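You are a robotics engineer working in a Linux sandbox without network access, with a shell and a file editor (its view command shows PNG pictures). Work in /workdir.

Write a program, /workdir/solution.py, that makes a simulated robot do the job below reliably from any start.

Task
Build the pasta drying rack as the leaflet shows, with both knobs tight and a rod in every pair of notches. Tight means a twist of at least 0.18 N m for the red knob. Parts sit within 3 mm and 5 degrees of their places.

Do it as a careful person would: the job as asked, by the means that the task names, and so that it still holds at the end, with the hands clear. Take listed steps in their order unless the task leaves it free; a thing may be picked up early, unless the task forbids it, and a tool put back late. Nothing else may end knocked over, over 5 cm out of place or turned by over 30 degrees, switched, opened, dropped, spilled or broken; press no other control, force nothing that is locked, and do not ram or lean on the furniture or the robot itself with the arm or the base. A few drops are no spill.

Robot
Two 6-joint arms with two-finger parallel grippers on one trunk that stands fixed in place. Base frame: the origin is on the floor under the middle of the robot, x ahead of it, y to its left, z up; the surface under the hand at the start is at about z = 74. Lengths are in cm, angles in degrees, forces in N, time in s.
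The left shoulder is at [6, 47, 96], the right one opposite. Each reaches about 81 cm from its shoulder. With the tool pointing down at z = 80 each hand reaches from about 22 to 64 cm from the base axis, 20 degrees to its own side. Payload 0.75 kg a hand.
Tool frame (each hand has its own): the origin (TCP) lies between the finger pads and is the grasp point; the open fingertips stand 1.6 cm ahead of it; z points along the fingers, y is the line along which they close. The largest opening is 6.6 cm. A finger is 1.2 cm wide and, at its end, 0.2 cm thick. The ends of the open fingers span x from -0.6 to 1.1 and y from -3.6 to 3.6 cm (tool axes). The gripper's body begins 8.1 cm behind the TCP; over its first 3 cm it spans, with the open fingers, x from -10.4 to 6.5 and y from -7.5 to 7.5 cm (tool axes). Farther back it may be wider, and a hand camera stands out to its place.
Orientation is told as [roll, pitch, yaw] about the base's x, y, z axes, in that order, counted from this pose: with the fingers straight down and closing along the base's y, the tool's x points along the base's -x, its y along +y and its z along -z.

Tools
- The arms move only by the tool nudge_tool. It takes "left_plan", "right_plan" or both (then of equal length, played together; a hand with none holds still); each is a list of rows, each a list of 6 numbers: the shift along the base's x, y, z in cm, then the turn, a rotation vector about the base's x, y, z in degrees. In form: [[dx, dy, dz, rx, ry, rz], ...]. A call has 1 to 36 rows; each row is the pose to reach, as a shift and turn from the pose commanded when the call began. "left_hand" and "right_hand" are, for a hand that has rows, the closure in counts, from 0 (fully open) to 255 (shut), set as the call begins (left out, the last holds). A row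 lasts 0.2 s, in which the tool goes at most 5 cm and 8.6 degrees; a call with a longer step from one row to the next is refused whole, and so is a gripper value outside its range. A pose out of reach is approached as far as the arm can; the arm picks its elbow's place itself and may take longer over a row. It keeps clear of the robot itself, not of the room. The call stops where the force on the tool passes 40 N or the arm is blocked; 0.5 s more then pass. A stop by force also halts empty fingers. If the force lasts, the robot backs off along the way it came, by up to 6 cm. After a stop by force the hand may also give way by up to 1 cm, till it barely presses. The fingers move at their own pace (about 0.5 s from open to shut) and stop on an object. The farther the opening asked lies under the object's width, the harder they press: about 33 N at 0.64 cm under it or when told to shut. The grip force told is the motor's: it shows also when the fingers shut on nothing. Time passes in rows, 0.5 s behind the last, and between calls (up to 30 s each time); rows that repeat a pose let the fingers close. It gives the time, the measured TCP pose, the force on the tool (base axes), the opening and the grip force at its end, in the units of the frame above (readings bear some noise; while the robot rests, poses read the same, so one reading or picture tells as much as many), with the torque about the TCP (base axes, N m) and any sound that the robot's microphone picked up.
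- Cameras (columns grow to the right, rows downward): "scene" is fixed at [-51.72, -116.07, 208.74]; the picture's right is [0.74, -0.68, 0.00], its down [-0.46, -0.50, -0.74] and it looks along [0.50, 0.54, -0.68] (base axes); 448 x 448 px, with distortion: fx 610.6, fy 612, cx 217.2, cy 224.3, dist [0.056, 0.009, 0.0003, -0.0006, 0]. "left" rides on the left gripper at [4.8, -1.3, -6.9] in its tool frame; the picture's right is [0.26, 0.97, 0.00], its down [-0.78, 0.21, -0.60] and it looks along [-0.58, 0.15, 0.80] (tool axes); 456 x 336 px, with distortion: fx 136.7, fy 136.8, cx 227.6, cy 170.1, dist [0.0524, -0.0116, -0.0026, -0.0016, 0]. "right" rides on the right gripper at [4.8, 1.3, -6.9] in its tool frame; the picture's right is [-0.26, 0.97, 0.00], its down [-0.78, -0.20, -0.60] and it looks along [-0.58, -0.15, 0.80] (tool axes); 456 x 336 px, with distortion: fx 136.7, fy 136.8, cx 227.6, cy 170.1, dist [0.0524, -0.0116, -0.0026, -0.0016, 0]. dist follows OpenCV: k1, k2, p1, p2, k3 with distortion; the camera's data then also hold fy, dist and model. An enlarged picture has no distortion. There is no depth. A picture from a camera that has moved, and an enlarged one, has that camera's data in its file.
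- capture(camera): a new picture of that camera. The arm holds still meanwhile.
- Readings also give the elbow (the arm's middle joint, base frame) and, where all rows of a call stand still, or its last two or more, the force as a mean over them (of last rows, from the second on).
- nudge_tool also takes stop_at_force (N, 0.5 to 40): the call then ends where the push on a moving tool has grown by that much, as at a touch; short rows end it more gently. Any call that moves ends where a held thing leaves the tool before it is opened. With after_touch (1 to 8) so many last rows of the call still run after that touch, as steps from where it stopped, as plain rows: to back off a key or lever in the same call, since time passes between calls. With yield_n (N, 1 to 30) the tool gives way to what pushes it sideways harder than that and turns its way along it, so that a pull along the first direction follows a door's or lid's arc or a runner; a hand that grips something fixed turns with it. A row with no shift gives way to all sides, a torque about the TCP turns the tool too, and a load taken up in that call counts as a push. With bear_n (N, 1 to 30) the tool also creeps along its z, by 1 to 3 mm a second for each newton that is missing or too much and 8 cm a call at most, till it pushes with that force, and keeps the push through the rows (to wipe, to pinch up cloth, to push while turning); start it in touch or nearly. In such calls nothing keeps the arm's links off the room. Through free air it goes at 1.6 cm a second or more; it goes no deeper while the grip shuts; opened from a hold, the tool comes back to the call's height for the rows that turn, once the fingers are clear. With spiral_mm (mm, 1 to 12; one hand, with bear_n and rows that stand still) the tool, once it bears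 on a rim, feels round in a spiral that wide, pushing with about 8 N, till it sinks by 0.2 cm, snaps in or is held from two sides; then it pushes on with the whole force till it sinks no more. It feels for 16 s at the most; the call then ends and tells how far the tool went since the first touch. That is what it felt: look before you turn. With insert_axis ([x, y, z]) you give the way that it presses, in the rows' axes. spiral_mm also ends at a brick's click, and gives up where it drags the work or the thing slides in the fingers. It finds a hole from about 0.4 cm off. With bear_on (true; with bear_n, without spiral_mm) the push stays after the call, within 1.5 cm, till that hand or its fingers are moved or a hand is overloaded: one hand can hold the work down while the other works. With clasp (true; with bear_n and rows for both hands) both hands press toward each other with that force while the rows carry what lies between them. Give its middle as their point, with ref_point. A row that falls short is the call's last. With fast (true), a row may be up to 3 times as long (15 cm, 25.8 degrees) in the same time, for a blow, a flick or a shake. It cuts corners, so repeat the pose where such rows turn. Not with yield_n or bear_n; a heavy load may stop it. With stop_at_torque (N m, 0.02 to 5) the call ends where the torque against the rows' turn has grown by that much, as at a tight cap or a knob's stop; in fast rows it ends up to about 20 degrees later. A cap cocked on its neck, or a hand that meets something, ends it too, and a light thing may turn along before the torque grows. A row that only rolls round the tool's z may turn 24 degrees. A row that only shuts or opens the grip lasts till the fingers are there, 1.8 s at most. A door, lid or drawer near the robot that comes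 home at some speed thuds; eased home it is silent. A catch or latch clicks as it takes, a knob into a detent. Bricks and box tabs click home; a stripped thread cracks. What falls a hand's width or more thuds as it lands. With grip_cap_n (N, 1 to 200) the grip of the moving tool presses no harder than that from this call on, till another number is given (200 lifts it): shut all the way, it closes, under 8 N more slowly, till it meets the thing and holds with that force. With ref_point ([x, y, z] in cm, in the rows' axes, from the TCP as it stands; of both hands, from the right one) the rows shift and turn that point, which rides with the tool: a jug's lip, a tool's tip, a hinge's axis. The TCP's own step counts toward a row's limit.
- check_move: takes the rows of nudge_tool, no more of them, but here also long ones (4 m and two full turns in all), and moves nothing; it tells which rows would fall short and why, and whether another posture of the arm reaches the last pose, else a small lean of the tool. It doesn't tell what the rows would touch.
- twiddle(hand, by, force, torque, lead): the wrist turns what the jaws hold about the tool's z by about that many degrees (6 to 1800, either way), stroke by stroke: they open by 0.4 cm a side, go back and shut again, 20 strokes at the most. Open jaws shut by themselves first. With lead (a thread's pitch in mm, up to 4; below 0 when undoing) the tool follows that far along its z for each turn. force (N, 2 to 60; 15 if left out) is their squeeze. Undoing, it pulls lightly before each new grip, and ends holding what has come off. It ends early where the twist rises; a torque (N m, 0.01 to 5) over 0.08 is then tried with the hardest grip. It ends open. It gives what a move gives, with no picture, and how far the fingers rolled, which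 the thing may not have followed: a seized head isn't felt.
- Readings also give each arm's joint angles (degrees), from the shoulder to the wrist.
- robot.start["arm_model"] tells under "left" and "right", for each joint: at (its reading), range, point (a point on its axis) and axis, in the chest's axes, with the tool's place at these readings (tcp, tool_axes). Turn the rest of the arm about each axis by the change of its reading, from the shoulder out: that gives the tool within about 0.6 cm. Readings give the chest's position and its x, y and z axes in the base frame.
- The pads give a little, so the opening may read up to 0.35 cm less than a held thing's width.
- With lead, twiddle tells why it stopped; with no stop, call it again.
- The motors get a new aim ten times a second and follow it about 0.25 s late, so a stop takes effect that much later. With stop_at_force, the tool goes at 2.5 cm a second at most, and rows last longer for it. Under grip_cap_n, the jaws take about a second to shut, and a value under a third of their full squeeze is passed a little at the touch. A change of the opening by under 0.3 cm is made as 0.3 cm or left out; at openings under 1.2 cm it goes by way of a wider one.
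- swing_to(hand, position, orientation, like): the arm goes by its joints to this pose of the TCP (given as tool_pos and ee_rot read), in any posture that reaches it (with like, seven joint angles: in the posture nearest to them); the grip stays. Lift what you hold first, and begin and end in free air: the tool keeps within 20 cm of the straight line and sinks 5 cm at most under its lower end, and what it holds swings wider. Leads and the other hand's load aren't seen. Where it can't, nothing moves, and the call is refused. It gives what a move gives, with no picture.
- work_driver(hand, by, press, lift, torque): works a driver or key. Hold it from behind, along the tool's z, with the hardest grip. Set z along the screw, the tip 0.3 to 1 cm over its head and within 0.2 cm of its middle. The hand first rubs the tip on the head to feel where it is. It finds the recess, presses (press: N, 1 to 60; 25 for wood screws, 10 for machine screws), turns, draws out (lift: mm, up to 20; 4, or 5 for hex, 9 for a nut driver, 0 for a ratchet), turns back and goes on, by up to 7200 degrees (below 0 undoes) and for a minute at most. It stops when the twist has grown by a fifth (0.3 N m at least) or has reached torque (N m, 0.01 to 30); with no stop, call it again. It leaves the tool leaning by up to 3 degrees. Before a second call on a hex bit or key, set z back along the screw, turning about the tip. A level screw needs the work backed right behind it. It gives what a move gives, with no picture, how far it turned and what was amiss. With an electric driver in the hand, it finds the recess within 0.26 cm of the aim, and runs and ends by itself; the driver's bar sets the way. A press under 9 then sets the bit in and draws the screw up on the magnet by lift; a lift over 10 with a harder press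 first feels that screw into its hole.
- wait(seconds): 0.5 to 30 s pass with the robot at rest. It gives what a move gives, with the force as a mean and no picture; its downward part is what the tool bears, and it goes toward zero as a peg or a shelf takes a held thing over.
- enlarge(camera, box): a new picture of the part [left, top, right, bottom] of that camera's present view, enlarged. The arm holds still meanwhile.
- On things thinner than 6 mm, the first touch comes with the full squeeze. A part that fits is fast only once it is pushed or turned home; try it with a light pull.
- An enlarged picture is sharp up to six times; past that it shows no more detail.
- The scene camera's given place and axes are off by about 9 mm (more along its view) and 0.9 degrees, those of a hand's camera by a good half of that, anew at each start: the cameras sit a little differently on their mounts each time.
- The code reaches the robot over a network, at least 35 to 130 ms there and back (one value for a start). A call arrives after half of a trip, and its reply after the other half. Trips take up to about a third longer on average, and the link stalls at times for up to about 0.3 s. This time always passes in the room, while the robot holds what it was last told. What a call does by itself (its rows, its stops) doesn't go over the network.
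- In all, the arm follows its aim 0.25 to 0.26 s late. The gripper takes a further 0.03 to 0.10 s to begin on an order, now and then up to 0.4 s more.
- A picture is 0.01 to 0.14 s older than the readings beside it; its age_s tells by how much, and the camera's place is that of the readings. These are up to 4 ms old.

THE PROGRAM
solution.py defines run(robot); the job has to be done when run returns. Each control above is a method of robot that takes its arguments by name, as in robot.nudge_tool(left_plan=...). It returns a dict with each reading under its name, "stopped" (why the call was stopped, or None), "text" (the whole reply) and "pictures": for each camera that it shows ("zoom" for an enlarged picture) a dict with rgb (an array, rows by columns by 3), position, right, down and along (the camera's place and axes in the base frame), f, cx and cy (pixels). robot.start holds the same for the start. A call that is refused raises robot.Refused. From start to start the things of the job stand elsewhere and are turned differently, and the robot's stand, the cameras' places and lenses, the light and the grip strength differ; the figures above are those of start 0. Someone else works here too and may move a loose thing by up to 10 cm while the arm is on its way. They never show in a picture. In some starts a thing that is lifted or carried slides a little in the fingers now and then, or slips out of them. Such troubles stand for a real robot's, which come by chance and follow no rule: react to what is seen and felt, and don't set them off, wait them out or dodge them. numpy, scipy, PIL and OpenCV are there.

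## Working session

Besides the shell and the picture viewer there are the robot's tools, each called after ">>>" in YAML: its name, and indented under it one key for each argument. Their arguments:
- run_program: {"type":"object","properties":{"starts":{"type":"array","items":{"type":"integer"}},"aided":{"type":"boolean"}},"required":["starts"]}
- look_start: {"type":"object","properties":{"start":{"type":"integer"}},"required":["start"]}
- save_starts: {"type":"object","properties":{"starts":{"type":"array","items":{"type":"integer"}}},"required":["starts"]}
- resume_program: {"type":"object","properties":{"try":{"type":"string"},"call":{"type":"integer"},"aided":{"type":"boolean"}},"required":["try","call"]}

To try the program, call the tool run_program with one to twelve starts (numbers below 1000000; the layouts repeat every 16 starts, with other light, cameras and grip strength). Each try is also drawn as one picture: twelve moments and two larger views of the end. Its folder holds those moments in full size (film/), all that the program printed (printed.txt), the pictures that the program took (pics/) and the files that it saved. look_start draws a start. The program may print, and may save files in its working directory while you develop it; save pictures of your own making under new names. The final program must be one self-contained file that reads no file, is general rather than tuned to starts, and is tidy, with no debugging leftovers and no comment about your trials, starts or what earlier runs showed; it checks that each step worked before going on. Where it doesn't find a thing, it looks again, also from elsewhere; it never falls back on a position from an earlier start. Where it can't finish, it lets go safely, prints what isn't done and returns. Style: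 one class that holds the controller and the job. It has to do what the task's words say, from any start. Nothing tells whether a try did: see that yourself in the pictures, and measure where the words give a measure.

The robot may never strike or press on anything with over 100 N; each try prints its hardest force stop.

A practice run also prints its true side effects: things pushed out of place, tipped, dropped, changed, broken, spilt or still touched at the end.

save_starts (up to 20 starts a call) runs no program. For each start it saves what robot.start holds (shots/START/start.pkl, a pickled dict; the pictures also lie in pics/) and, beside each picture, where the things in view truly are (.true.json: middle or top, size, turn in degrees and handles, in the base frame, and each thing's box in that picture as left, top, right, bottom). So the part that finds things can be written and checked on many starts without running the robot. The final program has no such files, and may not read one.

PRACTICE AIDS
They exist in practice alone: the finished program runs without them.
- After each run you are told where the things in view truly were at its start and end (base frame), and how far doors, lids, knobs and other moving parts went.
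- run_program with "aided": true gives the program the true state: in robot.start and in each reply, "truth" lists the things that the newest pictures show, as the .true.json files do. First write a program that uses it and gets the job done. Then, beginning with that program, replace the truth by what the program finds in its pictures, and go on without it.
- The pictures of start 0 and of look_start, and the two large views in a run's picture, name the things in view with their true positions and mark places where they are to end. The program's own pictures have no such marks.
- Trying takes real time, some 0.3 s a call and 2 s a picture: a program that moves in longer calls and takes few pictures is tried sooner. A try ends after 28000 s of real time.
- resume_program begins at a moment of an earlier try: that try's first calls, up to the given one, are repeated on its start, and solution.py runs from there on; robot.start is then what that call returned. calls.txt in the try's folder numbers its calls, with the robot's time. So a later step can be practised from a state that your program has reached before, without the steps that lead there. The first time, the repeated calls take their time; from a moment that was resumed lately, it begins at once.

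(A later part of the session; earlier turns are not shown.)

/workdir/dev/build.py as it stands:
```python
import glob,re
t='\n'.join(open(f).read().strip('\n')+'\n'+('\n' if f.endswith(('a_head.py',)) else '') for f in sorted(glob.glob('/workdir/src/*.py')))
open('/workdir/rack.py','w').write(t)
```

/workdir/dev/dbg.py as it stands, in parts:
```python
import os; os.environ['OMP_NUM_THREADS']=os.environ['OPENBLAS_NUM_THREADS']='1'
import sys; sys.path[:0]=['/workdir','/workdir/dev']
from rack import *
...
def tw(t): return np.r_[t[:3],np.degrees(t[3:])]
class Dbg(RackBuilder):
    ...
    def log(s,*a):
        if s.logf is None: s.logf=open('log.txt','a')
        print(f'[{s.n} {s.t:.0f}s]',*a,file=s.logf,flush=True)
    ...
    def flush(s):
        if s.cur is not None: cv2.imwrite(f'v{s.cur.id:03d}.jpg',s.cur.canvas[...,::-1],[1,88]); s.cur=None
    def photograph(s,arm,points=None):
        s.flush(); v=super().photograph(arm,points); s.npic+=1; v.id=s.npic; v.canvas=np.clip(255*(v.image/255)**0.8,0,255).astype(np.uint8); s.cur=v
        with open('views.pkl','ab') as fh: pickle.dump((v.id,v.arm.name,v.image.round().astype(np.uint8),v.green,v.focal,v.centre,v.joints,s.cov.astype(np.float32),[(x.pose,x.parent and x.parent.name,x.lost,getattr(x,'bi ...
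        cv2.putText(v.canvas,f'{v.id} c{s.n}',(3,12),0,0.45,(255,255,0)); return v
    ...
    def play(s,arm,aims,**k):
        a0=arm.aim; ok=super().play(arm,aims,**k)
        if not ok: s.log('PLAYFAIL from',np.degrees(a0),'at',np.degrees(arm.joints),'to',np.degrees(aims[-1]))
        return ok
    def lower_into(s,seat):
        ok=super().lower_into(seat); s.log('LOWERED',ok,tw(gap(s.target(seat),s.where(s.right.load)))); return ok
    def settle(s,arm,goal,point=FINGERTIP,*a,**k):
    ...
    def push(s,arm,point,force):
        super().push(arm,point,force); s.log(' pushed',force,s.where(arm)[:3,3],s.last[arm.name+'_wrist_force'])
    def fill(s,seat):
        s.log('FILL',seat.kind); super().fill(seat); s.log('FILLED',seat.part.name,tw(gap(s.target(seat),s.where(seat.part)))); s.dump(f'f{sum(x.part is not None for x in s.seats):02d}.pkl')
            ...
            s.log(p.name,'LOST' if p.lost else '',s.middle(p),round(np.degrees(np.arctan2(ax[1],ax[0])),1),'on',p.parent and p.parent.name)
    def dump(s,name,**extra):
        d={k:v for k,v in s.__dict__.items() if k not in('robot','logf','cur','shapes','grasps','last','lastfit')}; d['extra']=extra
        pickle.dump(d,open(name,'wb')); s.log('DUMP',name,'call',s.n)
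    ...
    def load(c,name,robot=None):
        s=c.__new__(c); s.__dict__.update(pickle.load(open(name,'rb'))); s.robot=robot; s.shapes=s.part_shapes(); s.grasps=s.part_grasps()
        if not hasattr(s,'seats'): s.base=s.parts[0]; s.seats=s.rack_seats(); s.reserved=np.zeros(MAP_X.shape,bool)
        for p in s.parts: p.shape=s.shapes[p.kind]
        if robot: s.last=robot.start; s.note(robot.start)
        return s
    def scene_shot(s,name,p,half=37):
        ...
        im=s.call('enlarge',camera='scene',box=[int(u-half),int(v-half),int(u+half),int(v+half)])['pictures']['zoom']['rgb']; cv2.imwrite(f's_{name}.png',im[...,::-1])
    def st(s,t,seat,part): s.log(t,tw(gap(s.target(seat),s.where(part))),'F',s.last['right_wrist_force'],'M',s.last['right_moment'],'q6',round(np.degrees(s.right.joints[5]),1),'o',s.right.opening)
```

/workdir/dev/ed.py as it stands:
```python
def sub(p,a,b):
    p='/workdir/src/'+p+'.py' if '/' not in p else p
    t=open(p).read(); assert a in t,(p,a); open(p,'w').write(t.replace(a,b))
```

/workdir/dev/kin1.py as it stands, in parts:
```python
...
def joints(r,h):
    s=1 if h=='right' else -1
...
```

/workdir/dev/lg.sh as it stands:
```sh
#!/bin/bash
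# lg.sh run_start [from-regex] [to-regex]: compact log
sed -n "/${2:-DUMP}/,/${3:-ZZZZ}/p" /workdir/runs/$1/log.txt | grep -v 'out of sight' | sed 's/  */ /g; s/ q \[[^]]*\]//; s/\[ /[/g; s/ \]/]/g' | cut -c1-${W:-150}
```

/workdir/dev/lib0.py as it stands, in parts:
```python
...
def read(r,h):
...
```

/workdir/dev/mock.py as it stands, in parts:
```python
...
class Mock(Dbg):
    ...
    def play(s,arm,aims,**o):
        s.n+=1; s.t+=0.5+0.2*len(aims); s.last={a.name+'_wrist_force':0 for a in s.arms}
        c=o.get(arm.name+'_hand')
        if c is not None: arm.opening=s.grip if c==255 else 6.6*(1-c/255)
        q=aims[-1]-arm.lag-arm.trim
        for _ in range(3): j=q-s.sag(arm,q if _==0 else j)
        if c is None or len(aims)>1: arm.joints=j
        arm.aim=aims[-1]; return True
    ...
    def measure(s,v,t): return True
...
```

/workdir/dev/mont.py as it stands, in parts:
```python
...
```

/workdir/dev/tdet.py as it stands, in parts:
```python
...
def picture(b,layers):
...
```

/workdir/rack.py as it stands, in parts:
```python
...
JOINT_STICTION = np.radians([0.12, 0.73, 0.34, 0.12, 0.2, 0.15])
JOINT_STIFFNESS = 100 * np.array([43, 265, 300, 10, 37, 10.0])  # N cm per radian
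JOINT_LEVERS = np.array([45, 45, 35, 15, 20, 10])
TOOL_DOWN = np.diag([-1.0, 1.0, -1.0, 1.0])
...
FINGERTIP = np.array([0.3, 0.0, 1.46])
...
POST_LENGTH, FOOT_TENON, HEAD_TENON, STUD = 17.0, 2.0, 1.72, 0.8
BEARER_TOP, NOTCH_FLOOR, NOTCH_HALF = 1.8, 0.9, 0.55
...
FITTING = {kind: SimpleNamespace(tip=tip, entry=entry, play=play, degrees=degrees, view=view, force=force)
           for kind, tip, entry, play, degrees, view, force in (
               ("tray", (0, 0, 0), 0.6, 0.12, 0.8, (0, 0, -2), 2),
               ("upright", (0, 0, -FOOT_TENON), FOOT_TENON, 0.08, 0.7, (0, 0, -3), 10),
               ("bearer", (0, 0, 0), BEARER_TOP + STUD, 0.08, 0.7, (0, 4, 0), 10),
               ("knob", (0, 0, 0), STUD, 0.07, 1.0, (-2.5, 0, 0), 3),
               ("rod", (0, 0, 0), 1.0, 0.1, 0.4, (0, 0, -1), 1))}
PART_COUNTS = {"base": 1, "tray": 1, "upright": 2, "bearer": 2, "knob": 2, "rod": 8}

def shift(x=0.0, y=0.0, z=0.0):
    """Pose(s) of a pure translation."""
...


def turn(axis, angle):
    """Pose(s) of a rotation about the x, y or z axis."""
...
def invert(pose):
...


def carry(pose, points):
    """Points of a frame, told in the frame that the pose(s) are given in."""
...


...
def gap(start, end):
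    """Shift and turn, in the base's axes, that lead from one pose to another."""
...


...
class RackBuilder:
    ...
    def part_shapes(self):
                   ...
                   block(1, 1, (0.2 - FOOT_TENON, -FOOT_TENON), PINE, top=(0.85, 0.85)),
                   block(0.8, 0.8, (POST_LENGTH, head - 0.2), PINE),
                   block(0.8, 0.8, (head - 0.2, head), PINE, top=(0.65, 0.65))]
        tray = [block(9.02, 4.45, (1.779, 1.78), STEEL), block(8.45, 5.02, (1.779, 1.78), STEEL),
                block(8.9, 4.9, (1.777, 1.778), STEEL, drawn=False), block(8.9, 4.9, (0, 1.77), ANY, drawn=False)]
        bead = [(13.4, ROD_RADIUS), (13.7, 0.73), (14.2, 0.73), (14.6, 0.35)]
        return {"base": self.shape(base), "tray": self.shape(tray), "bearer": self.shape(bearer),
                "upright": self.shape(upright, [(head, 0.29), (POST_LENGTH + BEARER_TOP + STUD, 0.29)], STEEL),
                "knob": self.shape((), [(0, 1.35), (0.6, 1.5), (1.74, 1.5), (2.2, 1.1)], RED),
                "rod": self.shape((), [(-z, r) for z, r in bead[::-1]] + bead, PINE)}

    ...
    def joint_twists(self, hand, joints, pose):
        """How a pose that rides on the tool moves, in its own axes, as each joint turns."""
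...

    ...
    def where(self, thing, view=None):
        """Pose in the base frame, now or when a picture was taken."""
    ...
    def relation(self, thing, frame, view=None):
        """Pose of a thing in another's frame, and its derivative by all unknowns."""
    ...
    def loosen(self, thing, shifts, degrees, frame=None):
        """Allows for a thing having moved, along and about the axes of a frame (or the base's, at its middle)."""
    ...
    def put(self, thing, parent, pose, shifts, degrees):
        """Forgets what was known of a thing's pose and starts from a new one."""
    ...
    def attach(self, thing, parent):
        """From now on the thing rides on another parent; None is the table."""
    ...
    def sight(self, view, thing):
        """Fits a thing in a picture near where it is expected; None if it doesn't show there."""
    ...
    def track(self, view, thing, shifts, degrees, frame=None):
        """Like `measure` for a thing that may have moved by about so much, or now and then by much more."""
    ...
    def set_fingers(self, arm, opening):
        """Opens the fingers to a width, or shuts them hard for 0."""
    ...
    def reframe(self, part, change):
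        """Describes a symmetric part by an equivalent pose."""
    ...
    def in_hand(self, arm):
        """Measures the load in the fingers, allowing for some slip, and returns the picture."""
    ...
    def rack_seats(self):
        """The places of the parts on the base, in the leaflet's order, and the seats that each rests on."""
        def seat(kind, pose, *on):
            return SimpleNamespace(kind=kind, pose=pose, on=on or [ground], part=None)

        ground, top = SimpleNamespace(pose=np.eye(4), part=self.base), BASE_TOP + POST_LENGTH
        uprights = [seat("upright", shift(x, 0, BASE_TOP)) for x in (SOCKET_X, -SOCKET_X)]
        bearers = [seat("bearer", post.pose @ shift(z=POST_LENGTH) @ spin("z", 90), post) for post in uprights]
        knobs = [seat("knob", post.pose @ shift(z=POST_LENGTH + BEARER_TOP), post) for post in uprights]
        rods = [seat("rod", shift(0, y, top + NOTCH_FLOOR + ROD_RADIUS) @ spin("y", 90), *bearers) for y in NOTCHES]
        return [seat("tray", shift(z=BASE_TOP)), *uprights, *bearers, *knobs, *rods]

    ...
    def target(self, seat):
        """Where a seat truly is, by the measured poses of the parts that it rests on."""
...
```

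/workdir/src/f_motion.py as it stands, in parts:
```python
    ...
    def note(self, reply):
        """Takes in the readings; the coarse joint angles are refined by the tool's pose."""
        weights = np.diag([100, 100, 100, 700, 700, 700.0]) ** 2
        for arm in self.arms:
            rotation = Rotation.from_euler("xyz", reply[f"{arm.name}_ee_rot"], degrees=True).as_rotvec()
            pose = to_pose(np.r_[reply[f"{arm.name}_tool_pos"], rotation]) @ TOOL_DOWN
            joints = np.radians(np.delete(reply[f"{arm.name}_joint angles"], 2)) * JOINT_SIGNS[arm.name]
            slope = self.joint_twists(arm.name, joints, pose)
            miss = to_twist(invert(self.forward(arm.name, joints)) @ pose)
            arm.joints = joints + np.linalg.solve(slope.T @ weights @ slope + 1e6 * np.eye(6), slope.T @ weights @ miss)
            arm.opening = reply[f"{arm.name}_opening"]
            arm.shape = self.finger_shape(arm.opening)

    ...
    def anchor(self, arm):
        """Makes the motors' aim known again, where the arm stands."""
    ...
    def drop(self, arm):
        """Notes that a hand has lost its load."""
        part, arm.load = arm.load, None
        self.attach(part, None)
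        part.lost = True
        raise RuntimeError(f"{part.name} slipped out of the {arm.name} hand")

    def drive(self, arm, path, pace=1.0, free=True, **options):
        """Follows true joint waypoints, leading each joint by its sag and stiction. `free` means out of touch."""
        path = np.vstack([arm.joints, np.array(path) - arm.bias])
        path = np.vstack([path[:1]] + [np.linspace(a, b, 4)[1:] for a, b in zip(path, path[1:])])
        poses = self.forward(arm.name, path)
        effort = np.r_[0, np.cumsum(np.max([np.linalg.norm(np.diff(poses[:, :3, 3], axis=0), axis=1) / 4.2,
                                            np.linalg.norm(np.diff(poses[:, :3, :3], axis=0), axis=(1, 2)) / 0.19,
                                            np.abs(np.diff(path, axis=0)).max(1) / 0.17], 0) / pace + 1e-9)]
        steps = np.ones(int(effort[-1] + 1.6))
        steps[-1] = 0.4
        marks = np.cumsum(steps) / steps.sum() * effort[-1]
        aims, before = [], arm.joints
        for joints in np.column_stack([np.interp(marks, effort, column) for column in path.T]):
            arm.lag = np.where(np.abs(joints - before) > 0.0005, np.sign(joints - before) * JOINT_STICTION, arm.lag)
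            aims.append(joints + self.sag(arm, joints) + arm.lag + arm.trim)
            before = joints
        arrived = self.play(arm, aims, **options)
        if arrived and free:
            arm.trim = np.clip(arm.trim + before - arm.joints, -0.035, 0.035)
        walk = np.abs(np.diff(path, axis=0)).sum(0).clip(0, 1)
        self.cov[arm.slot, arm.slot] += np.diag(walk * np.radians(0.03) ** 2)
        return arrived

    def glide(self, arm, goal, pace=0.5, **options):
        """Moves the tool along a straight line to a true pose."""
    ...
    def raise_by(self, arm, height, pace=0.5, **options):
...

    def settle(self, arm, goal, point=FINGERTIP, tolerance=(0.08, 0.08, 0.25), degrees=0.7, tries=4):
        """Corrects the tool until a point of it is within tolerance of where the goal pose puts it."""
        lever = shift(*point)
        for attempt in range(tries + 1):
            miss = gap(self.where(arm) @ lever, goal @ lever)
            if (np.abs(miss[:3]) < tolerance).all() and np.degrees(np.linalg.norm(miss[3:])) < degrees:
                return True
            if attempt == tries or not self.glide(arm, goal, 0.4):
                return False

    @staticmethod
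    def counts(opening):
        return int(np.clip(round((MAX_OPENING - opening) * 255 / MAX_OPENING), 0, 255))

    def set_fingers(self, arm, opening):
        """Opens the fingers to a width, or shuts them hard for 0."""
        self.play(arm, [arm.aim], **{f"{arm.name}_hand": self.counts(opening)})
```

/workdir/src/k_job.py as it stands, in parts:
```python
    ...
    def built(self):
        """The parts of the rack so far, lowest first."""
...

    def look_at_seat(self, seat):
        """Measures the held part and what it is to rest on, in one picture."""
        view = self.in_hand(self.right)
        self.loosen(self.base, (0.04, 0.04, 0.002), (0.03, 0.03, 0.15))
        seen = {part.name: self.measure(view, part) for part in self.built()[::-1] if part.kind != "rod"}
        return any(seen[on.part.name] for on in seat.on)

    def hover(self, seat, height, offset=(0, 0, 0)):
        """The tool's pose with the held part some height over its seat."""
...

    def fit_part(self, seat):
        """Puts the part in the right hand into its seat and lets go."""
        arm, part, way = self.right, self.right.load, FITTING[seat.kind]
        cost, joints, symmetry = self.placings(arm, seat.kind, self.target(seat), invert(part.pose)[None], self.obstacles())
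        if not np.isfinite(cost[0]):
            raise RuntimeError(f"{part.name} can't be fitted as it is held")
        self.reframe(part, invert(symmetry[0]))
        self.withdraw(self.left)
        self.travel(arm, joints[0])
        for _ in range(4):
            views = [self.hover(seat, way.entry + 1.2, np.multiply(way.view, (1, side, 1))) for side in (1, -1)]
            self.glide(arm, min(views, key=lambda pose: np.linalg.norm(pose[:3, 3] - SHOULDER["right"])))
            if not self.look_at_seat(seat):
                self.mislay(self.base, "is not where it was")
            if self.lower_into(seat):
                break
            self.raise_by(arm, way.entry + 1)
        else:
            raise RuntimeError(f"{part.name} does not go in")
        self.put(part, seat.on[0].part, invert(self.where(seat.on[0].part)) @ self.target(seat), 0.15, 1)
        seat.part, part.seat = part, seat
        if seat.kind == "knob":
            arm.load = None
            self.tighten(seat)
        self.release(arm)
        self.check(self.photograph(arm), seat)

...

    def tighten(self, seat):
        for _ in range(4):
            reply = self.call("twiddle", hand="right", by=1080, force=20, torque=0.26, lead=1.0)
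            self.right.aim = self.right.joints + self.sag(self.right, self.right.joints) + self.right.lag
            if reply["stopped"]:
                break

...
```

>>> resume_program:
  try: "015_start15"
  call: 217

```text
start 15: the program ran to its end; ended at 295 s after 30 calls; force stops 0; side effects: rack knob1 is still touched; picture: runs/020_start15/film.png
truly, at the start (base frame, cm): rack base middle [47.7, -10.3, 75.5], turned -49.0 degrees; flour tray middle [46.6, -49.5, 74.9], turned -147.0 degrees; square upright middle [38.4, -29.8, 75.3], turned -86.0 degrees; notched bearer middle [25.7, -4.0, 74.9], turned -87.0 degrees; square upright middle [39.1, -36.0, 75.3], turned -87.0 degrees; notched bearer middle [30.8, -11.0, 74.9], turned -90.0 degrees; drying rod middle [45.3, 46.9, 74.7], turned 148.0 degrees; drying rod middle [41.2, 29.3, 75.6], turned 8.0 degrees; drying rod middle [41.7, 26.1, 75.6], turned 8.0 degrees; drying rod middle [42.1, 23.0, 75.6], turned 8.0 degrees; drying rod middle [42.6, 19.8, 75.6], turned 8.0 degrees; drying rod middle [43.1, 16.6, 75.6], turned 8.0 degrees; drying rod middle [43.5, 13.5, 75.6], turned 8.0 degrees; drying rod middle [44.0, 10.3, 75.6], turned 8.0 degrees; red knob middle [28.0, -43.9, 75.1], turned 127.0 degrees; red knob middle [29.4, -51.7, 75.1], turned 135.0 degrees
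truly, at the end (base frame, cm): rack base middle [42.4, -15.6, 75.5], turned -62.0 degrees; flour tray middle [42.4, -15.6, 77.5], turned 119.0 degrees; square upright middle [37.0, -5.4, 85.4], turned -62.0 degrees; notched bearer middle [47.9, -25.7, 94.5], turned -152.0 degrees; square upright middle [47.9, -25.7, 85.4], turned -62.0 degrees; notched bearer middle [37.0, -5.4, 94.5], turned -152.0 degrees; drying rod middle [45.3, 46.9, 74.7], turned 148.0 degrees; drying rod middle [41.2, 29.3, 75.6], turned 8.0 degrees; drying rod middle [41.7, 26.1, 75.6], turned 8.0 degrees; drying rod middle [42.1, 23.0, 75.6], turned 8.0 degrees; drying rod middle [42.6, 19.8, 75.6], turned 8.0 degrees; drying rod middle [43.1, 16.6, 75.6], turned 8.0 degrees; drying rod middle [43.5, 13.5, 75.6], turned 8.0 degrees; drying rod middle [44.0, 10.3, 75.6], turned 8.0 degrees; red knob middle [28.0, -43.9, 75.1], turned 127.0 degrees; red knob middle [37.1, -5.4, 97.0], turned 58.0 degrees
```

```bash
cd /workdir; W=160 dev/lg.sh 020_start15 'drive' | grep -v -E 'drive|tray|base 1|upright 2' | head -50;  python3 dev/mont.py /tmp/m.png 3 0.8 runs/020_start15/s_*.png
```

```text
[218 270s] [36.25 -5.6 99.35]
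[219 270s] anchored [36.24 -5.61 99.38]
[220 270s] v 64 knob 2 OK q=0.75/0.50 n=62 d [-0.01 0.06 0.07 1.78 0.5 0.]
[220 270s] v 64 bearer 1 OK q=0.86/0.51 n=69 d [0.02 0.01 -0.01 0.08 0.04 -0.01]
[220 270s] v 64 upright 1 OK q=0.87/0.50 n=46 d [-0. 0.04 -0. 0.05 0. -0.05]
[221 273s] wound [-0.54 0.02 2.43 -0.83 0.43 0.] F [-4.3, -6.5, -3.6] M [0.1, -0.14, -0.01] q6 -154.7 o 2.86
[222 273s] v 65 knob 2 OK q=0.74/0.50 n=63 d [0.01 -0.02 0.1 0.5 -0.4 -0.01]
[222 273s] v 65 bearer 1 OK q=0.83/0.55 n=108 d [0.08 -0.01 -0.06 -0.04 0.24 -0.06]
[228 279s] settled False [-0.04 0.04 0.17 -0.05 0.18 -0.19]
[229 279s] v 66 knob 2 OK q=0.78/0.50 n=58 d [-0. -0.03 0.05 -0.2 -0.22 -0.01]
[229 279s] v 66 bearer 1 OK q=0.82/0.52 n=79 d [-0.01 -0.04 0.02 -0.12 0.06 -0.02]
[233 283s] settled True [0.02 0.01 0.03 -0.17 -0.05 -0.11]
[233 283s] hover [-0.02 -0.01 1.07 0.17 0.05 0.11] F [8.4, 11.0, 1.3] M [-0.08, 0.15, 0.02] q6 -155.1 o 2.86
[234 283s] REPLY capture ['taken']
[235 283s] DUMP hover.pkl call 235
[236 284s] down 0.92 [0.11 -0.13 1.07 -0.13 -0.3 -0.19] F [-5.2, -6.2, -1.4] M [0.2, -0.05, 0.04] q6 -154.8 o 2.86
[237 285s] down 0.77 [0.01 -0.06 0.95 -0.27 -0.2 -0.13] F [-2.2, -3.6, 0.4] M [-0.02, 0.1, 0.0] q6 -154.7 o 2.86
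[238 286s] down 0.62 [0.07 -0.07 0.81 -0.16 -0.17 -0.06] F [1.8, 1.7, 2.2] M [-0.18, 0.05, -0.02] q6 -154.9 o 2.86
[239 287s] down 0.47 [0.14 -0.02 0.69 0.06 -0.33 -0.01] F [5.3, 7.6, 12.2] M [-0.37, 0.05, -0.06] q6 -155.0 o 2.86
[240 288s] down 0.32 [0.15 -0.02 0.69 0.1 -0.37 -0.01] F [4.6, 8.1, 9.0] M [-0.18, -0.01, 0.02] q6 -155.0 o 2.86
[241 288s] DUMP down.pkl call 241
[242 290s] turn [0.13 -0.05 0.68 -0.43 0.14 -62.42] F [2.6, 3.0, 6.9] M [-0.21, 0.01, 0.07] q6 -92.6 o 2.86
[243 291s] turn [0.18 -0.08 0.67 -0.97 0.74 -125.72] F [-1.7, -4.6, 2.3] M [0.17, -0.24, -0.01] q6 -29.4 o 2.86
[244 292s] turn [0.2 -0.13 0.66 1.46 -1.14 171.33] F [1.1, -1.1, 3.5] M [-0.17, -0.1, 0.02] q6 33.5 o 2.86
[245 293s] turn [0.14 -0.03 0.58 1.06 -1.13 108.48] F [5.3, 7.4, 10.9] M [-0.35, 0.13, 0.01] q6 96.4 o 2.86
[246 294s] turn [0.16 -0.04 0.56 0.61 -0.73 45.31] F [6.3, 7.6, 10.4] M [-0.22, -0.04, 0.03] q6 159.6 o 2.86
[247 294s] DUMP e.pkl call 247
```

View /tmp/m.png

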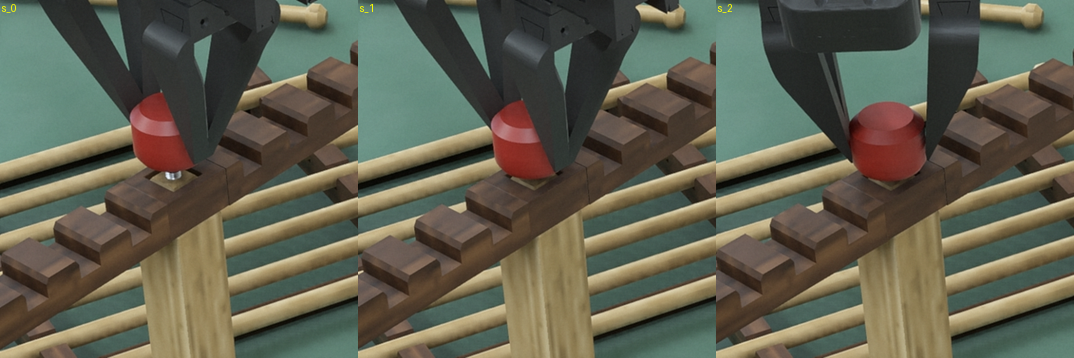

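```bash
cd /workdir; cat > solution.py <<'E'
import sys; sys.path.insert(0,'/workdir/dev')
from dbg import *
def run(robot):
    b=Dbg.load('/workdir/runs/020_start15/e.pkl',robot)
    try:
        seat=b.seats[5]; arm=b.right; part=arm.load; P=b.target(seat)[:3,3]; post=seat.on[0].part
        b.put(part,post,shift(z=POST_LENGTH+1.8+0.5),(0.02,0.02,0.1),0.2); arm.load=None
        def roll(to,step=23,**k):
            q=arm.aim.copy(); q[5]=np.radians(to); n=int(abs(np.degrees(arm.aim[5])-to)/step)+1
            return b.play(arm,list(np.linspace(arm.aim,q,n+1)[1:]),**k)
        for i in range(8):
            b.set_fingers(arm,3.9); roll(-160)
            v=b.photograph(arm); b.track(v,part,(0.01,0.01,0.08),0.1); b.track(v,b.seats[3].part,0.02,0.2); b.track(v,b.base,(0.05,0.05,0.01),(0.03,0.03,0.5))
            b.reframe(part,turn('z',gap(b.where(part),b.where(arm)@TOOL_DOWN)[5]))
            b.settle(arm,b.where(part)@shift(z=2.0)@TOOL_DOWN,(0,0,1),(0.1,0.1,0.15),1,3)
            b.play(arm,[arm.aim],right_hand=255,grip_cap_n=8); b.st('shut',seat,part); b.log('grip',b.last['right_grip_force'])
            ok=roll(160,stop_at_torque=0.12); b.st(f'rolled {ok}',seat,part)
            b.dump(f'k{i}.pkl')
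            if not ok or abs(b.last['right_moment'][2])>0.1: break
        b.scene_shot(2,P)
        b.dump('e.pkl')
    except Exception: b.log(traceback.format_exc()); print('EXC')
    b.flush()
E
```

```text
(no output)
```

>>> resume_program:
  try: "020_start15"
  call: 247

```text
start 15: the program ran to its end; ended at 377 s after 46 calls; force stops 0; side effects: rack knob1 is still touched; picture: runs/021_start15/film.png
truly, at the start (base frame, cm): rack base middle [47.7, -10.3, 75.5], turned -49.0 degrees; flour tray middle [46.6, -49.5, 74.9], turned -147.0 degrees; square upright middle [38.4, -29.8, 75.3], turned -86.0 degrees; notched bearer middle [25.7, -4.0, 74.9], turned -87.0 degrees; square upright middle [39.1, -36.0, 75.3], turned -87.0 degrees; notched bearer middle [30.8, -11.0, 74.9], turned -90.0 degrees; drying rod middle [45.3, 46.9, 74.7], turned 148.0 degrees; drying rod middle [41.2, 29.3, 75.6], turned 8.0 degrees; drying rod middle [41.7, 26.1, 75.6], turned 8.0 degrees; drying rod middle [42.1, 23.0, 75.6], turned 8.0 degrees; drying rod middle [42.6, 19.8, 75.6], turned 8.0 degrees; drying rod middle [43.1, 16.6, 75.6], turned 8.0 degrees; drying rod middle [43.5, 13.5, 75.6], turned 8.0 degrees; drying rod middle [44.0, 10.3, 75.6], turned 8.0 degrees; red knob middle [28.0, -43.9, 75.1], turned 127.0 degrees; red knob middle [29.4, -51.7, 75.1], turned 135.0 degrees
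truly, at the end (base frame, cm): rack base middle [42.4, -15.6, 75.5], turned -62.0 degrees; flour tray middle [42.4, -15.6, 77.5], turned 119.0 degrees; square upright middle [37.2, -6.0, 85.5], turned -62.0 degrees; notched bearer middle [47.9, -25.7, 94.5], turned -152.0 degrees; square upright middle [47.9, -25.7, 85.4], turned -62.0 degrees; notched bearer middle [37.3, -6.4, 94.6], turned -153.0 degrees; drying rod middle [45.3, 46.9, 74.7], turned 148.0 degrees; drying rod middle [41.2, 29.3, 75.6], turned 8.0 degrees; drying rod middle [41.7, 26.1, 75.6], turned 8.0 degrees; drying rod middle [42.1, 23.0, 75.6], turned 8.0 degrees; drying rod middle [42.6, 19.8, 75.6], turned 8.0 degrees; drying rod middle [43.1, 16.6, 75.6], turned 8.0 degrees; drying rod middle [43.5, 13.5, 75.6], turned 8.0 degrees; drying rod middle [44.0, 10.3, 75.6], turned 8.0 degrees; red knob middle [28.0, -43.9, 75.1], turned 127.0 degrees; red knob middle [37.4, -6.5, 96.6], turned 13.0 degrees
```

```bash
cd /workdir; W=170 dev/lg.sh 021_start15 '.' | grep -v -E 'drive|tray|bearer|DUMP|upright 2' | head -60
```

```text
[250 299s] v 67 knob 2 OK q=0.70/0.50 n=83 d [-0.02 -0.01 0.1 -0.03 -0.03 -0.]
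[250 299s] v 67 base 1 OK q=0.75/0.52 n=170 d [-0.02 -0.01 -0.02 -0.01 0.01 -0.15]
[253 302s] settled False [0.11 0.05 -0.17 0.14 0.09 -0.24]
[254 304s] shut [-0. -0.01 0.55 -0.08 -0.22 92.56] F [-4.5, -5.6, -0.6] M [0.09, -0.22, -0.01] q6 -159.6 o 2.94
[254 304s] grip 8.7
[255 308s] rolled True [-0. -0.01 0.55 -0.08 -0.22 92.56] F [2.9, 2.5, 3.9] M [-0.14, 0.18, 0.05] q6 159.4 o 2.94
[258 312s] v 68 knob 2 OK q=0.75/0.50 n=90 d [0.06 0.06 0.02 -0.02 0.05 0.03]
[258 312s] v 68 base 1 OK q=0.79/0.51 n=131 d [-0.01 0.01 0.01 0.02 0.07 0.21]
[260 314s] settled True [0.06 0.06 0.02 -0.25 0.02 -0.17]
[261 316s] shut [-0. -0.01 0.53 -0.09 -0.26 93.01] F [2.5, 4.9, 1.0] M [0.13, -0.13, -0.03] q6 -160.1 o 2.94
[261 316s] grip 9.3
[262 319s] rolled True [-0. -0.01 0.53 -0.09 -0.26 93.01] F [-2.5, -4.2, -6.2] M [0.21, -0.01, 0.01] q6 159.8 o 2.94
[265 324s] v 69 knob 2 OK q=0.72/0.50 n=88 d [-0.05 0.01 -0.06 -0.05 -0.01 -0.04]
[265 324s] v 69 base 1 OK q=0.79/0.52 n=156 d [0. -0.03 -0. -0.02 0.04 0.13]
[267 326s] settled True [-0.08 -0. -0.01 0.01 -0.25 -0.24]
[268 327s] shut [-0. -0.01 0.45 -0.02 -0.24 92.85] F [-1.1, -1.3, 3.4] M [-0.02, -0.04, 0.03] q6 -160.0 o 2.94
[268 327s] grip 4.1
[269 331s] rolled True [-0. -0.01 0.45 -0.02 -0.24 92.85] F [-2.6, -3.7, -1.1] M [-0.15, 0.2, 0.04] q6 159.5 o 2.97
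[272 335s] v 70 knob 2 OK q=0.71/0.50 n=102 d [-0.03 0.01 -0.06 0.01 0.06 -0.02]
[272 335s] v 70 base 1 OK q=0.81/0.52 n=129 d [0.01 -0.04 -0.01 -0.04 -0. 0.16]
[275 338s] settled False [-0.03 0.09 -0.26 -0.05 0.28 -0.18]
[276 340s] shut [-0. -0.02 0.36 -0.02 -0.25 92.88] F [-3.0, -3.6, -0.1] M [0.0, -0.15, -0.04] q6 -160.0 o 2.94
[276 340s] grip 8.7
[277 344s] rolled True [-0. -0.02 0.36 -0.02 -0.25 92.88] F [-4.5, -3.9, 0.0] M [0.13, 0.11, 0.02] q6 159.6 o 2.94
[280 348s] v 71 knob 2 OK q=0.72/0.50 n=97 d [-0.03 0.04 -0.08 0.01 0.06 -0.02]
[280 348s] v 71 base 1 OK q=0.78/0.52 n=141 d [-0.01 -0.01 -0. -0.01 0.06 -0.02]
[280 348s] settled True [0. 0.03 -0.11 0.18 -0.22 -0.]
[281 350s] shut [-0. -0.02 0.26 -0.04 -0.28 93.07] F [-0.3, -1.5, -0.2] M [0.07, -0.22, -0.01] q6 -160.1 o 2.91
[281 350s] grip 9.2
[282 354s] rolled True [-0. -0.02 0.26 -0.04 -0.28 93.07] F [1.2, 0.9, 1.8] M [0.1, -0.07, 0.01] q6 159.4 o 2.91
[285 358s] v 72 knob 2 OK q=0.70/0.50 n=91 d [-0.02 -0.02 -0.05 -0.02 0.12 -0.01]
[285 358s] v 72 base 1 OK q=0.77/0.51 n=155 d [0.03 -0.05 -0.01 -0.01 0.01 0.09]
[285 358s] settled True [0. 0.05 -0.08 0.48 -0.48 -0.]
[286 360s] shut [-0. -0.02 0.18 -0.04 -0.34 92.72] F [4.1, 5.8, 3.5] M [-0.13, 0.17, -0.01] q6 -160.2 o 2.94
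[286 360s] grip 7.4
[287 365s] rolled True [-0. -0.02 0.18 -0.04 -0.34 92.72] F [0.6, 0.8, 0.8] M [0.0, -0.02, 0.01] q6 159.6 o 2.72
[290 369s] v 73 knob 2 OK q=0.72/0.50 n=95 d [0. 0.04 -0.07 0.02 0.07 -0.]
[290 369s] v 73 base 1 OK q=0.79/0.51 n=142 d [0.01 0.01 -0.02 -0.02 0.02 -0.1]
[290 369s] settled True [0.01 -0.02 -0.09 0.4 -0.47 0.]
[291 371s] shut [-0. -0.02 0.07 -0.06 -0.36 92.8] F [5.1, 5.8, 3.0] M [-0.1, 0.18, 0.02] q6 -159.8 o 2.94
[291 371s] grip 5.2
[292 376s] REPLY nudge_tool ['stopped in row 13 (right hand): the held thing left the tool; the commanded pose is now the measured one']
[292 376s] PLAYFAIL from [52.44 32.53 55.93 2.81 89.76 -160.] at [53.39 33.51 56.56 3.2 89.29 115.65] to [52.44 32.53 55.93 2.81 89.76 160.]
[292 376s] rolled False [-0. -0.02 0.07 -0.06 -0.36 92.8] F [4.7, 6.4, 2.7] M [-0.19, 0.02, 0.01] q6 115.6 o 0.0
```

```bash
cd /workdir; grep DUMP runs/021_start15/log.txt | tail -4; cat > solution.py <<'E'
import sys; sys.path.insert(0,'/workdir/dev')
from dbg import *
def run(robot):
    b=Dbg.load('/workdir/runs/021_start15/k5.pkl',robot)
    try:
        seat=b.seats[5]; arm=b.right; part=b.parts[7]; P=b.target(seat)[:3,3]; post=seat.on[0].part
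        def roll(to,step=23,**k):
            q=arm.aim.copy(); q[5]=np.radians(to); n=int(abs(np.degrees(arm.aim[5])-to)/step)+1
            return b.play(arm,list(np.linspace(arm.aim,q,n+1)[1:]),**k)
        def look():
            v=b.photograph(arm); b.track(v,part,(0.01,0.01,0.08),0.1); b.track(v,b.seats[3].part,0.02,0.2); b.track(v,b.base,(0.05,0.05,0.01),(0.03,0.03,0.5))
        for i in range(2):
            b.set_fingers(arm,3.9); roll(-160); look()
            b.reframe(part,turn('z',gap(b.where(part),b.where(arm)@TOOL_DOWN)[5]))
            b.settle(arm,b.where(part)@shift(z=2.0)@TOOL_DOWN,(0,0,1),(0.1,0.1,0.15),1,3)
            b.play(arm,[arm.aim],right_hand=255,grip_cap_n=200); b.st('shut',seat,part); b.log('grip',b.last['right_grip_force'])
            b.dump(f'shut{i}.pkl'); hi=0
            a=-160
            while a<160:
                a+=20 if not hi else 8
                ok=roll(a,8); M=np.array(b.last['right_moment'])@b.where(arm)[:3,2]; b.log('a',a,'lag',round(a-np.degrees(arm.joints[5]),2),'M',round(M,3),'o',arm.opening,b.where(arm)[:3,3])
                if abs(M)>0.08:
                    hi+=1; v=b.photograph(arm); b.track(v,b.base,(0.05,0.05,0.01),(0.03,0.03,0.5))
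                if hi>7 or abs(M)>0.5: break
            if hi: break
        b.set_fingers(arm,3.9); look()
        b.scene_shot(2,P)
        b.dump('e.pkl')
    except Exception: b.log(traceback.format_exc()); print('EXC')
    b.flush()
E
```

```text
[282 354s] DUMP k4.pkl call 282
[287 365s] DUMP k5.pkl call 287
[292 376s] DUMP k6.pkl call 292
[293 376s] DUMP e.pkl call 293
```

>>> resume_program:
  try: "021_start15"
  call: 287

```text
start 15: the program ran to its end; ended at 385 s after 26 calls; force stops 0; side effects: rack knob1 is still touched; picture: runs/022_start15/film.png
truly, at the start (base frame, cm): rack base middle [47.7, -10.3, 75.5], turned -49.0 degrees; flour tray middle [46.6, -49.5, 74.9], turned -147.0 degrees; square upright middle [38.4, -29.8, 75.3], turned -86.0 degrees; notched bearer middle [25.7, -4.0, 74.9], turned -87.0 degrees; square upright middle [39.1, -36.0, 75.3], turned -87.0 degrees; notched bearer middle [30.8, -11.0, 74.9], turned -90.0 degrees; drying rod middle [45.3, 46.9, 74.7], turned 148.0 degrees; drying rod middle [41.2, 29.3, 75.6], turned 8.0 degrees; drying rod middle [41.7, 26.1, 75.6], turned 8.0 degrees; drying rod middle [42.1, 23.0, 75.6], turned 8.0 degrees; drying rod middle [42.6, 19.8, 75.6], turned 8.0 degrees; drying rod middle [43.1, 16.6, 75.6], turned 8.0 degrees; drying rod middle [43.5, 13.5, 75.6], turned 8.0 degrees; drying rod middle [44.0, 10.3, 75.6], turned 8.0 degrees; red knob middle [28.0, -43.9, 75.1], turned 127.0 degrees; red knob middle [29.4, -51.7, 75.1], turned 135.0 degrees
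truly, at the end (base frame, cm): rack base middle [42.6, -15.5, 75.5], turned -62.0 degrees; flour tray middle [42.6, -15.6, 77.5], turned 118.0 degrees; square upright middle [37.2, -5.4, 85.4], turned -62.0 degrees; notched bearer middle [47.9, -25.7, 94.5], turned -153.0 degrees; square upright middle [47.9, -25.7, 85.4], turned -63.0 degrees; notched bearer middle [37.2, -5.4, 94.5], turned -154.0 degrees; drying rod middle [45.3, 46.9, 74.7], turned 148.0 degrees; drying rod middle [41.2, 29.3, 75.6], turned 8.0 degrees; drying rod middle [41.7, 26.1, 75.6], turned 8.0 degrees; drying rod middle [42.1, 23.0, 75.6], turned 8.0 degrees; drying rod middle [42.6, 19.8, 75.6], turned 8.0 degrees; drying rod middle [43.1, 16.6, 75.6], turned 8.0 degrees; drying rod middle [43.5, 13.5, 75.6], turned 8.0 degrees; drying rod middle [44.0, 10.3, 75.6], turned 8.0 degrees; red knob middle [28.0, -43.9, 75.1], turned 127.0 degrees; red knob middle [37.2, -5.4, 96.5], turned 2.0 degrees
```

```bash
cd /workdir; W=170 dev/lg.sh 022_start15 '.' | grep -v -E 'drive|tray|upright 2' | head -70
```

```text
[290 369s] v 73 knob 2 OK q=0.73/0.50 n=95 d [0.07 0.04 -0.03 0. 0.05 0.04]
[290 369s] v 73 bearer 1 OK q=0.81/0.53 n=66 d [0.07 0.01 -0. -0. -0.12 1.22]
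[290 369s] v 73 base 1 OK q=0.74/0.51 n=141 d [-0. 0.13 -0. 0.09 0.06 -0.09]
[293 372s] settled False [0.06 0.11 -0.23 0.08 0.26 0.06]
[294 374s] shut [-0. -0.03 0.11 -0.05 -0.35 92.81] F [8.1, 10.6, 2.0] M [-0.23, 0.05, -0.02] q6 -159.6 o 2.86
[294 374s] grip 32.9
[294 374s] DUMP shut0.pkl call 294
[295 375s] a -140 lag 2.58 M -0.369 o 2.86 [36.5 -5.91 97.72]
[296 375s] v 74 base 1 OK q=0.69/0.50 n=168 d [0.02 -0.14 -0.02 -0.12 -0.01 0.16]
[297 376s] a -132 lag 2.68 M -0.449 o 2.86 [36.42 -5.91 97.74]
[298 376s] v 75 base 1 OK q=0.76/0.50 n=156 d [-0.04 -0.07 -0.03 -0.08 0.04 -0.14]
[299 377s] a -124 lag 1.7 M -0.26 o 2.88 [36.4 -5.85 97.77]
[300 377s] v 76 base 1 OK q=0.77/0.50 n=184 d [-0.06 -0.07 -0.02 -0.08 0.06 -0.25]
[301 378s] a -116 lag 0.91 M -0.149 o 2.86 [36.41 -5.86 97.79]
[302 378s] v 77 base 1 OK q=0.76/0.50 n=196 d [-0.02 -0.03 -0.03 -0.03 0.03 0.04]
[303 380s] a -108 lag 2.65 M -0.399 o 2.86 [36.35 -5.85 97.8]
[304 380s] v 78 base 1 OK q=0.80/0.51 n=198 d [0. 0.02 -0.04 0.02 0.01 0.08]
[305 381s] a -100 lag 2.21 M -0.299 o 2.88 [36.32 -5.78 97.83]
[306 381s] v 79 base 1 OK q=0.81/0.51 n=206 d [-0.02 -0.08 -0.04 -0.05 0.02 -0.16]
[307 382s] a -92 lag 1.78 M -0.249 o 2.86 [36.32 -5.78 97.85]
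[308 382s] v 80 base 1 OK q=0.82/0.51 n=210 d [-0.01 -0.01 -0.03 -0.02 0.01 -0.04]
[309 383s] a -84 lag 1.6 M -0.249 o 2.77 [36.34 -5.71 97.85]
[310 383s] v 81 base 1 OK q=0.83/0.51 n=209 d [-0.02 0.03 -0.04 0.08 0. -0.14]
[312 385s] v 82 knob 2 OK q=0.73/0.46 n=80 d [0.04 -0.02 0. -0.16 0.01 0.03]
[312 385s] v 82 bearer 1 OK q=0.71/0.52 n=88 d [-0.01 -0. 0.03 -0.17 0.16 0.3]
[312 385s] v 82 base 1 OK q=0.87/0.51 n=209 d [0. 0.01 -0.04 0.02 -0.01 -0.04]
[313 385s] DUMP e.pkl call 313
```

```bash
cd /workdir
python3 - <<'E'
import sys,re; sys.path.insert(0,'dev')
from ed import sub
sub('b_models','[(0, 1.35), (0.6, 1.5), (1.74, 1.5), (2.2, 1.1)]','[(0, 1.36), (0.6, 1.515), (1.74, 1.515), (2.2, 1.11)]')
sub('f_motion','''        path = np.vstack([arm.joints, np.array(path) - arm.bias])
''','''        path = np.vstack([arm.joints, np.array(path) - arm.bias])
        path = np.where(np.ptp(path, axis=0) < SMALLEST_STEP, arm.joints, path)
''')
sub('a_head','JOINT_STIFFNESS =','SMALLEST_STEP = np.radians([0.11, 0.05, 0.05, 0.06, 0.06, 0.1])\nJOINT_STIFFNESS =')
t=open('src/f_motion.py').read()
a=t.index('    def settle('); c=t.index('    @staticmethod\n    def counts')
t=t[:a]+'''    def settle(self, arm, goal, point=FINGERTIP, tolerance=(0.08, 0.08, 0.25), degrees=0.7, tries=4):
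        """Brings a point of the tool within tolerance of where a goal pose puts it; by the wrist alone if that will do."""
        lever, tolerance = shift(*point), np.r_[tolerance, np.full(3, np.radians(degrees))]
        for attempt in range(tries + 1):
            joints, now = arm.joints + arm.bias, self.where(arm) @ lever
            miss = gap(now, goal @ lever) / tolerance
            if np.abs(miss).max() < 1 or attempt == tries:
                return np.abs(miss).max() < 1
            slope = self.joint_twists(arm.name, joints, shift(*now[:3, 3]))[:, 3:] / tolerance[:, None]
            step = np.linalg.lstsq(slope, miss, rcond=0.02)[0]
            fine = np.abs(miss - slope @ step).max() < 0.9
            if not (self.drive(arm, [joints + np.r_[0, 0, 0, step]]) if fine else self.glide(arm, goal, 0.4)):
                return False

    def roll(self, arm, degrees, pace, **options):
        """Turns the last joint to an angle, by `pace` degrees a row."""
        rows = 1 + int(abs(np.degrees(arm.aim[5]) - degrees) / pace)
        return self.play(arm, list(np.linspace(arm.aim, np.r_[arm.aim[:5], np.radians(degrees)], rows + 1)[1:]), **options)

'''+t[c:]
open('src/f_motion.py','w').write(t)
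sub('f_motion','''            arm.opening = reply[f"{arm.name}_opening"]
''','''            arm.opening, arm.twist = reply[f"{arm.name}_opening"], -pose[:3, 2] @ reply[f"{arm.name}_moment"]
''')
t=open('src/k_job.py').read()
a=t.index('    def lower_into('); c=t.index('    def fit_part')
t=t[:a]+'''    def line_up(self, seat):
        """Brings the held part just over its seat. Returns its leading point, in the tool's frame."""
        arm, way = self.right, FITTING[seat.kind]
        tip = carry(arm.load.pose, np.array([way.tip]))[0]
        self.settle(arm, self.hover(seat, way.entry + 0.8), tip, (0.15, 0.15, 0.3), way.degrees, 2)
        self.look_at_seat(seat)
        self.settle(arm, self.hover(seat, way.entry + 0.35), tip, (way.play, way.play, 0.22), way.degrees, 5)
        return tip

    def lower_into(self, seat):
        """Lowers the held part into its seat. Tells whether it went all the way down."""
        arm, way, tip = self.right, FITTING[seat.kind], self.line_up(seat)
        for height in (way.entry - 0.6, 0):
            self.glide(arm, self.hover(seat, height - 0.1), 0.25, free=False)
            if gap(self.hover(seat, height), self.where(arm))[2] > 0.3:
                self.push(arm, tip, way.force / 2)
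            if gap(self.hover(seat, height), self.where(arm))[2] > 0.3:
                return False
        self.push(arm, tip, way.force)
        return True

    def start_thread(self, seat):
        """Sets the held knob on its stud and turns it a little. Tells whether a light pull lifts the bearer along."""
        arm, knob, bearer = self.right, self.right.load, seat.on[0].part
        self.line_up(seat)
        self.raise_by(arm, 0.3 - gap(self.hover(seat, 0), self.where(arm))[2], 0.15, free=False)
        self.roll(arm, np.degrees(arm.aim[5]) + 69, 23)
        self.reframe(knob, turn("z", gap(self.where(knob), self.target(seat))[5]))
        for _ in range(3):
            if gap(self.hover(seat, STUD + 0.35), self.where(arm))[2] < 0:
                self.glide(arm, self.hover(seat, STUD + 0.6), 0.3)
        view, known = self.in_hand(arm), self.cov.copy()
        self.loosen(bearer, (0.15, 0.15, 0.5), 1)
        fit = self.sight(view, bearer)
        self.cov = known
        if not fit or fit.quality < 0.42:
            raise RuntimeError(f"{bearer.name} does not show under {knob.name}")
        if (invert(fit.pose) @ self.relation(knob, arm.camera)[0])[2, 3] > BEARER_TOP + STUD + 0.1:
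            return False
        self.glide(arm, self.hover(seat, STUD - 0.35), 0.3, free=False)
        return True

'''+t[c:]
a=t.index('    def tighten('); c=t.index('    def fill(')
t=t[:a]+'''    def regrip(self, seat):
        """Winds the open hand back round a knob and grips it again. Returns how high the knob stands over its bearer."""
        arm, knob = self.right, seat.part
        self.set_fingers(arm, 4.0)
        self.roll(arm, -STROKE, 23)
        view = self.photograph(arm)
        self.look_at_rack(view)
        if not self.track(view, knob, (0.01, 0.01, 0.08), 0.1) or np.linalg.norm(gap(self.target(seat), self.where(knob))[:2]) > 0.3:
            self.unseat(seat)
        self.reframe(knob, turn("z", gap(self.where(knob), self.where(arm) @ TOOL_DOWN)[5]))
        self.settle(arm, self.where(knob) @ shift(z=1.95) @ TOOL_DOWN, (0, 0, 1), (0.1, 0.1, 0.2), 1.2, 3)
        self.set_fingers(arm, 0)
        return gap(self.target(seat), self.where(knob))[2]

    def tighten(self, seat):
        """Screws a knob down stroke by stroke, then turns it on by degrees until the wrist feels the twist asked for."""
        arm, down = self.right, False
        self.roll(arm, STROKE, 23, stop_at_torque=0.12)
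        for _ in range(14):
            height, twist = self.regrip(seat), 0
            if down and height < 0.25:
                for _ in range(10):
                    self.roll(arm, np.degrees(arm.aim[5]) + 3, 3)
                    twist = max(twist, arm.twist)
                    if twist > TWIST_AIM:
                        break
                if twist > TWIST_ENOUGH:
                    return
            down = twist > 0.1 or not self.roll(arm, STROKE, 23 if height > 0.25 else 8, stop_at_torque=0.12) or arm.twist > 0.1
        raise RuntimeError(f"{seat.part.name} does not get tight")

'''+t[c:]
open('src/k_job.py','w').write(t)
sub('k_job','''        view = self.in_hand(self.right)
        self.loosen(self.base, (0.04, 0.04, 0.002), (0.03, 0.03, 0.15))
        seen = {part.name: self.measure(view, part) for part in self.built()[::-1] if part.kind != "rod"}
        return any(seen[on.part.name] for on in seat.on)
''','''        seen = self.look_at_rack(self.in_hand(self.right))
        return any(seen[on.part.name] for on in seat.on)
''')
sub('k_job','''    def look_at_seat(self, seat):''','''    def look_at_rack(self, view):
        """Measures the rack's frame in a picture. Tells for each of its parts whether it showed."""
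        self.loosen(self.base, (0.04, 0.04, 0.002), (0.03, 0.03, 0.15))
        seen = {}
        for part in self.built():
            if part.kind in ("upright", "bearer"):
                self.loosen(part, 0.01, (0.1, 0.1, 0.4), self.where(part))
            if part.kind not in ("rod", "knob"):
                seen[part.name] = self.measure(view, part)
        return seen

    def look_at_seat(self, seat):''')
sub('k_job','if self.lower_into(seat):','if self.start_thread(seat) if seat.kind == "knob" else self.lower_into(seat):')
sub('k_job','''        self.put(part, seat.on[0].part, invert(self.where(seat.on[0].part)) @ self.target(seat), 0.15, 1)
''','''        height = STUD - 0.3 if seat.kind == "knob" else 0
        self.put(part, seat.on[0].part, invert(self.where(seat.on[0].part)) @ self.target(seat) @ shift(z=height), 0.15, 1)
''')
sub('k_job','''            self.attach(part, None)
            seat.part, part.seat, part.lost = None, None, not seen
            raise RuntimeError(f"{part.name} is not in its seat")
''','''            self.unseat(seat)

    def unseat(self, seat):
        part = seat.part
        self.attach(part, None)
        seat.part, part.seat, part.lost = None, None, True
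        raise RuntimeError(f"{part.name} is not in its seat")
''')
sub('j_site','post.pose @ shift(z=POST_LENGTH + BEARER_TOP), post) for post in uprights]','bearer.pose @ shift(z=BEARER_TOP), bearer) for bearer in bearers]')
sub('a_head','PART_COUNTS =','STROKE, TWIST_AIM, TWIST_ENOUGH = 160, 0.28, 0.23  # degrees either way; N m as read, which includes friction\nPART_COUNTS =')
sub('a_head','("knob", (0, 0, 0), STUD, 0.07, 1.0,','("knob", (0, 0, 0), STUD, 0.06, 1.0,')
sub('/workdir/dev/dbg.py',"    def lower_into(s,seat):","""    def start_thread(s,seat):
        ok=super().start_thread(seat); s.log('THREAD',ok,tw(gap(s.target(seat),s.where(s.right.load)))); return ok
    def roll(s,arm,*a,**k):
        ok=super().roll(arm,*a,**k); s.log(' rolled',ok,round(np.degrees(arm.joints[5])),'twist',round(arm.twist,2),'o',arm.opening,'z',round(s.where(arm)[2,3],2)); return ok
    def regrip(s,seat):
        h=super().regrip(seat); s.log(' regrip',round(h,2)); return h
    def lower_into(s,seat):""")
sub('/workdir/dev/dbg.py',"        for p in s.parts: p.shape=","""        old=s.seats; s.seats=s.rack_seats()
        for a,c in zip(old,s.seats):
            c.part=a.part
            if a.part: a.part.seat=c
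        for p in s.parts: p.shape=""")
sub('/workdir/dev/mock.py',"    def dump(","    def start_thread(s,seat): s.line_up(seat); return True\n    def tighten(s,seat): s.roll(s.right,160,23)\n    def dump(")
sub('/workdir/dev/mock.py',"if c is None or len(aims)>1: arm.joints=j","arm.twist=0\n        if c is None or len(aims)>1: arm.joints=j")
E
python3 dev/build.py; cd dev; python3 mock.py 013_start15; cd ..
cat > solution.py <<'E'
import sys; sys.path.insert(0,'/workdir/dev')
from dbg import *
def run(robot):
    b=Dbg.load('/workdir/runs/013_start15/f05.pkl',robot)
    try:
        for a in b.arms: b.anchor(a)
        for seat in b.seats[5:10]: b.fill(seat)
    except Exception: b.log(traceback.format_exc()); print('EXC')
    b.flush()
E
```

```text
013_start15 t)
    ~~~~~~~~~~~~~^^^^^^
  File "/workdir/rack.py", line 1612, in fit_part
    self.check(self.photograph(arm), seat)
    ~~~~~~~~~~^^^^^^^^^^^^^^^^^^^^^^^^^^^^
  File "/workdir/rack.py", line 1621, in check
    self.unseat(seat)
    ~~~~~~~~~~~^^^^^^
  File "/workdir/rack.py", line 1627, in unseat
    raise RuntimeError(f"{part.name} is not in its seat")
RuntimeError: knob 2 is not in its seat
 cpu 8s sim 180s calls 191 pics 62 grasps 9 lays 2 slides 1
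```

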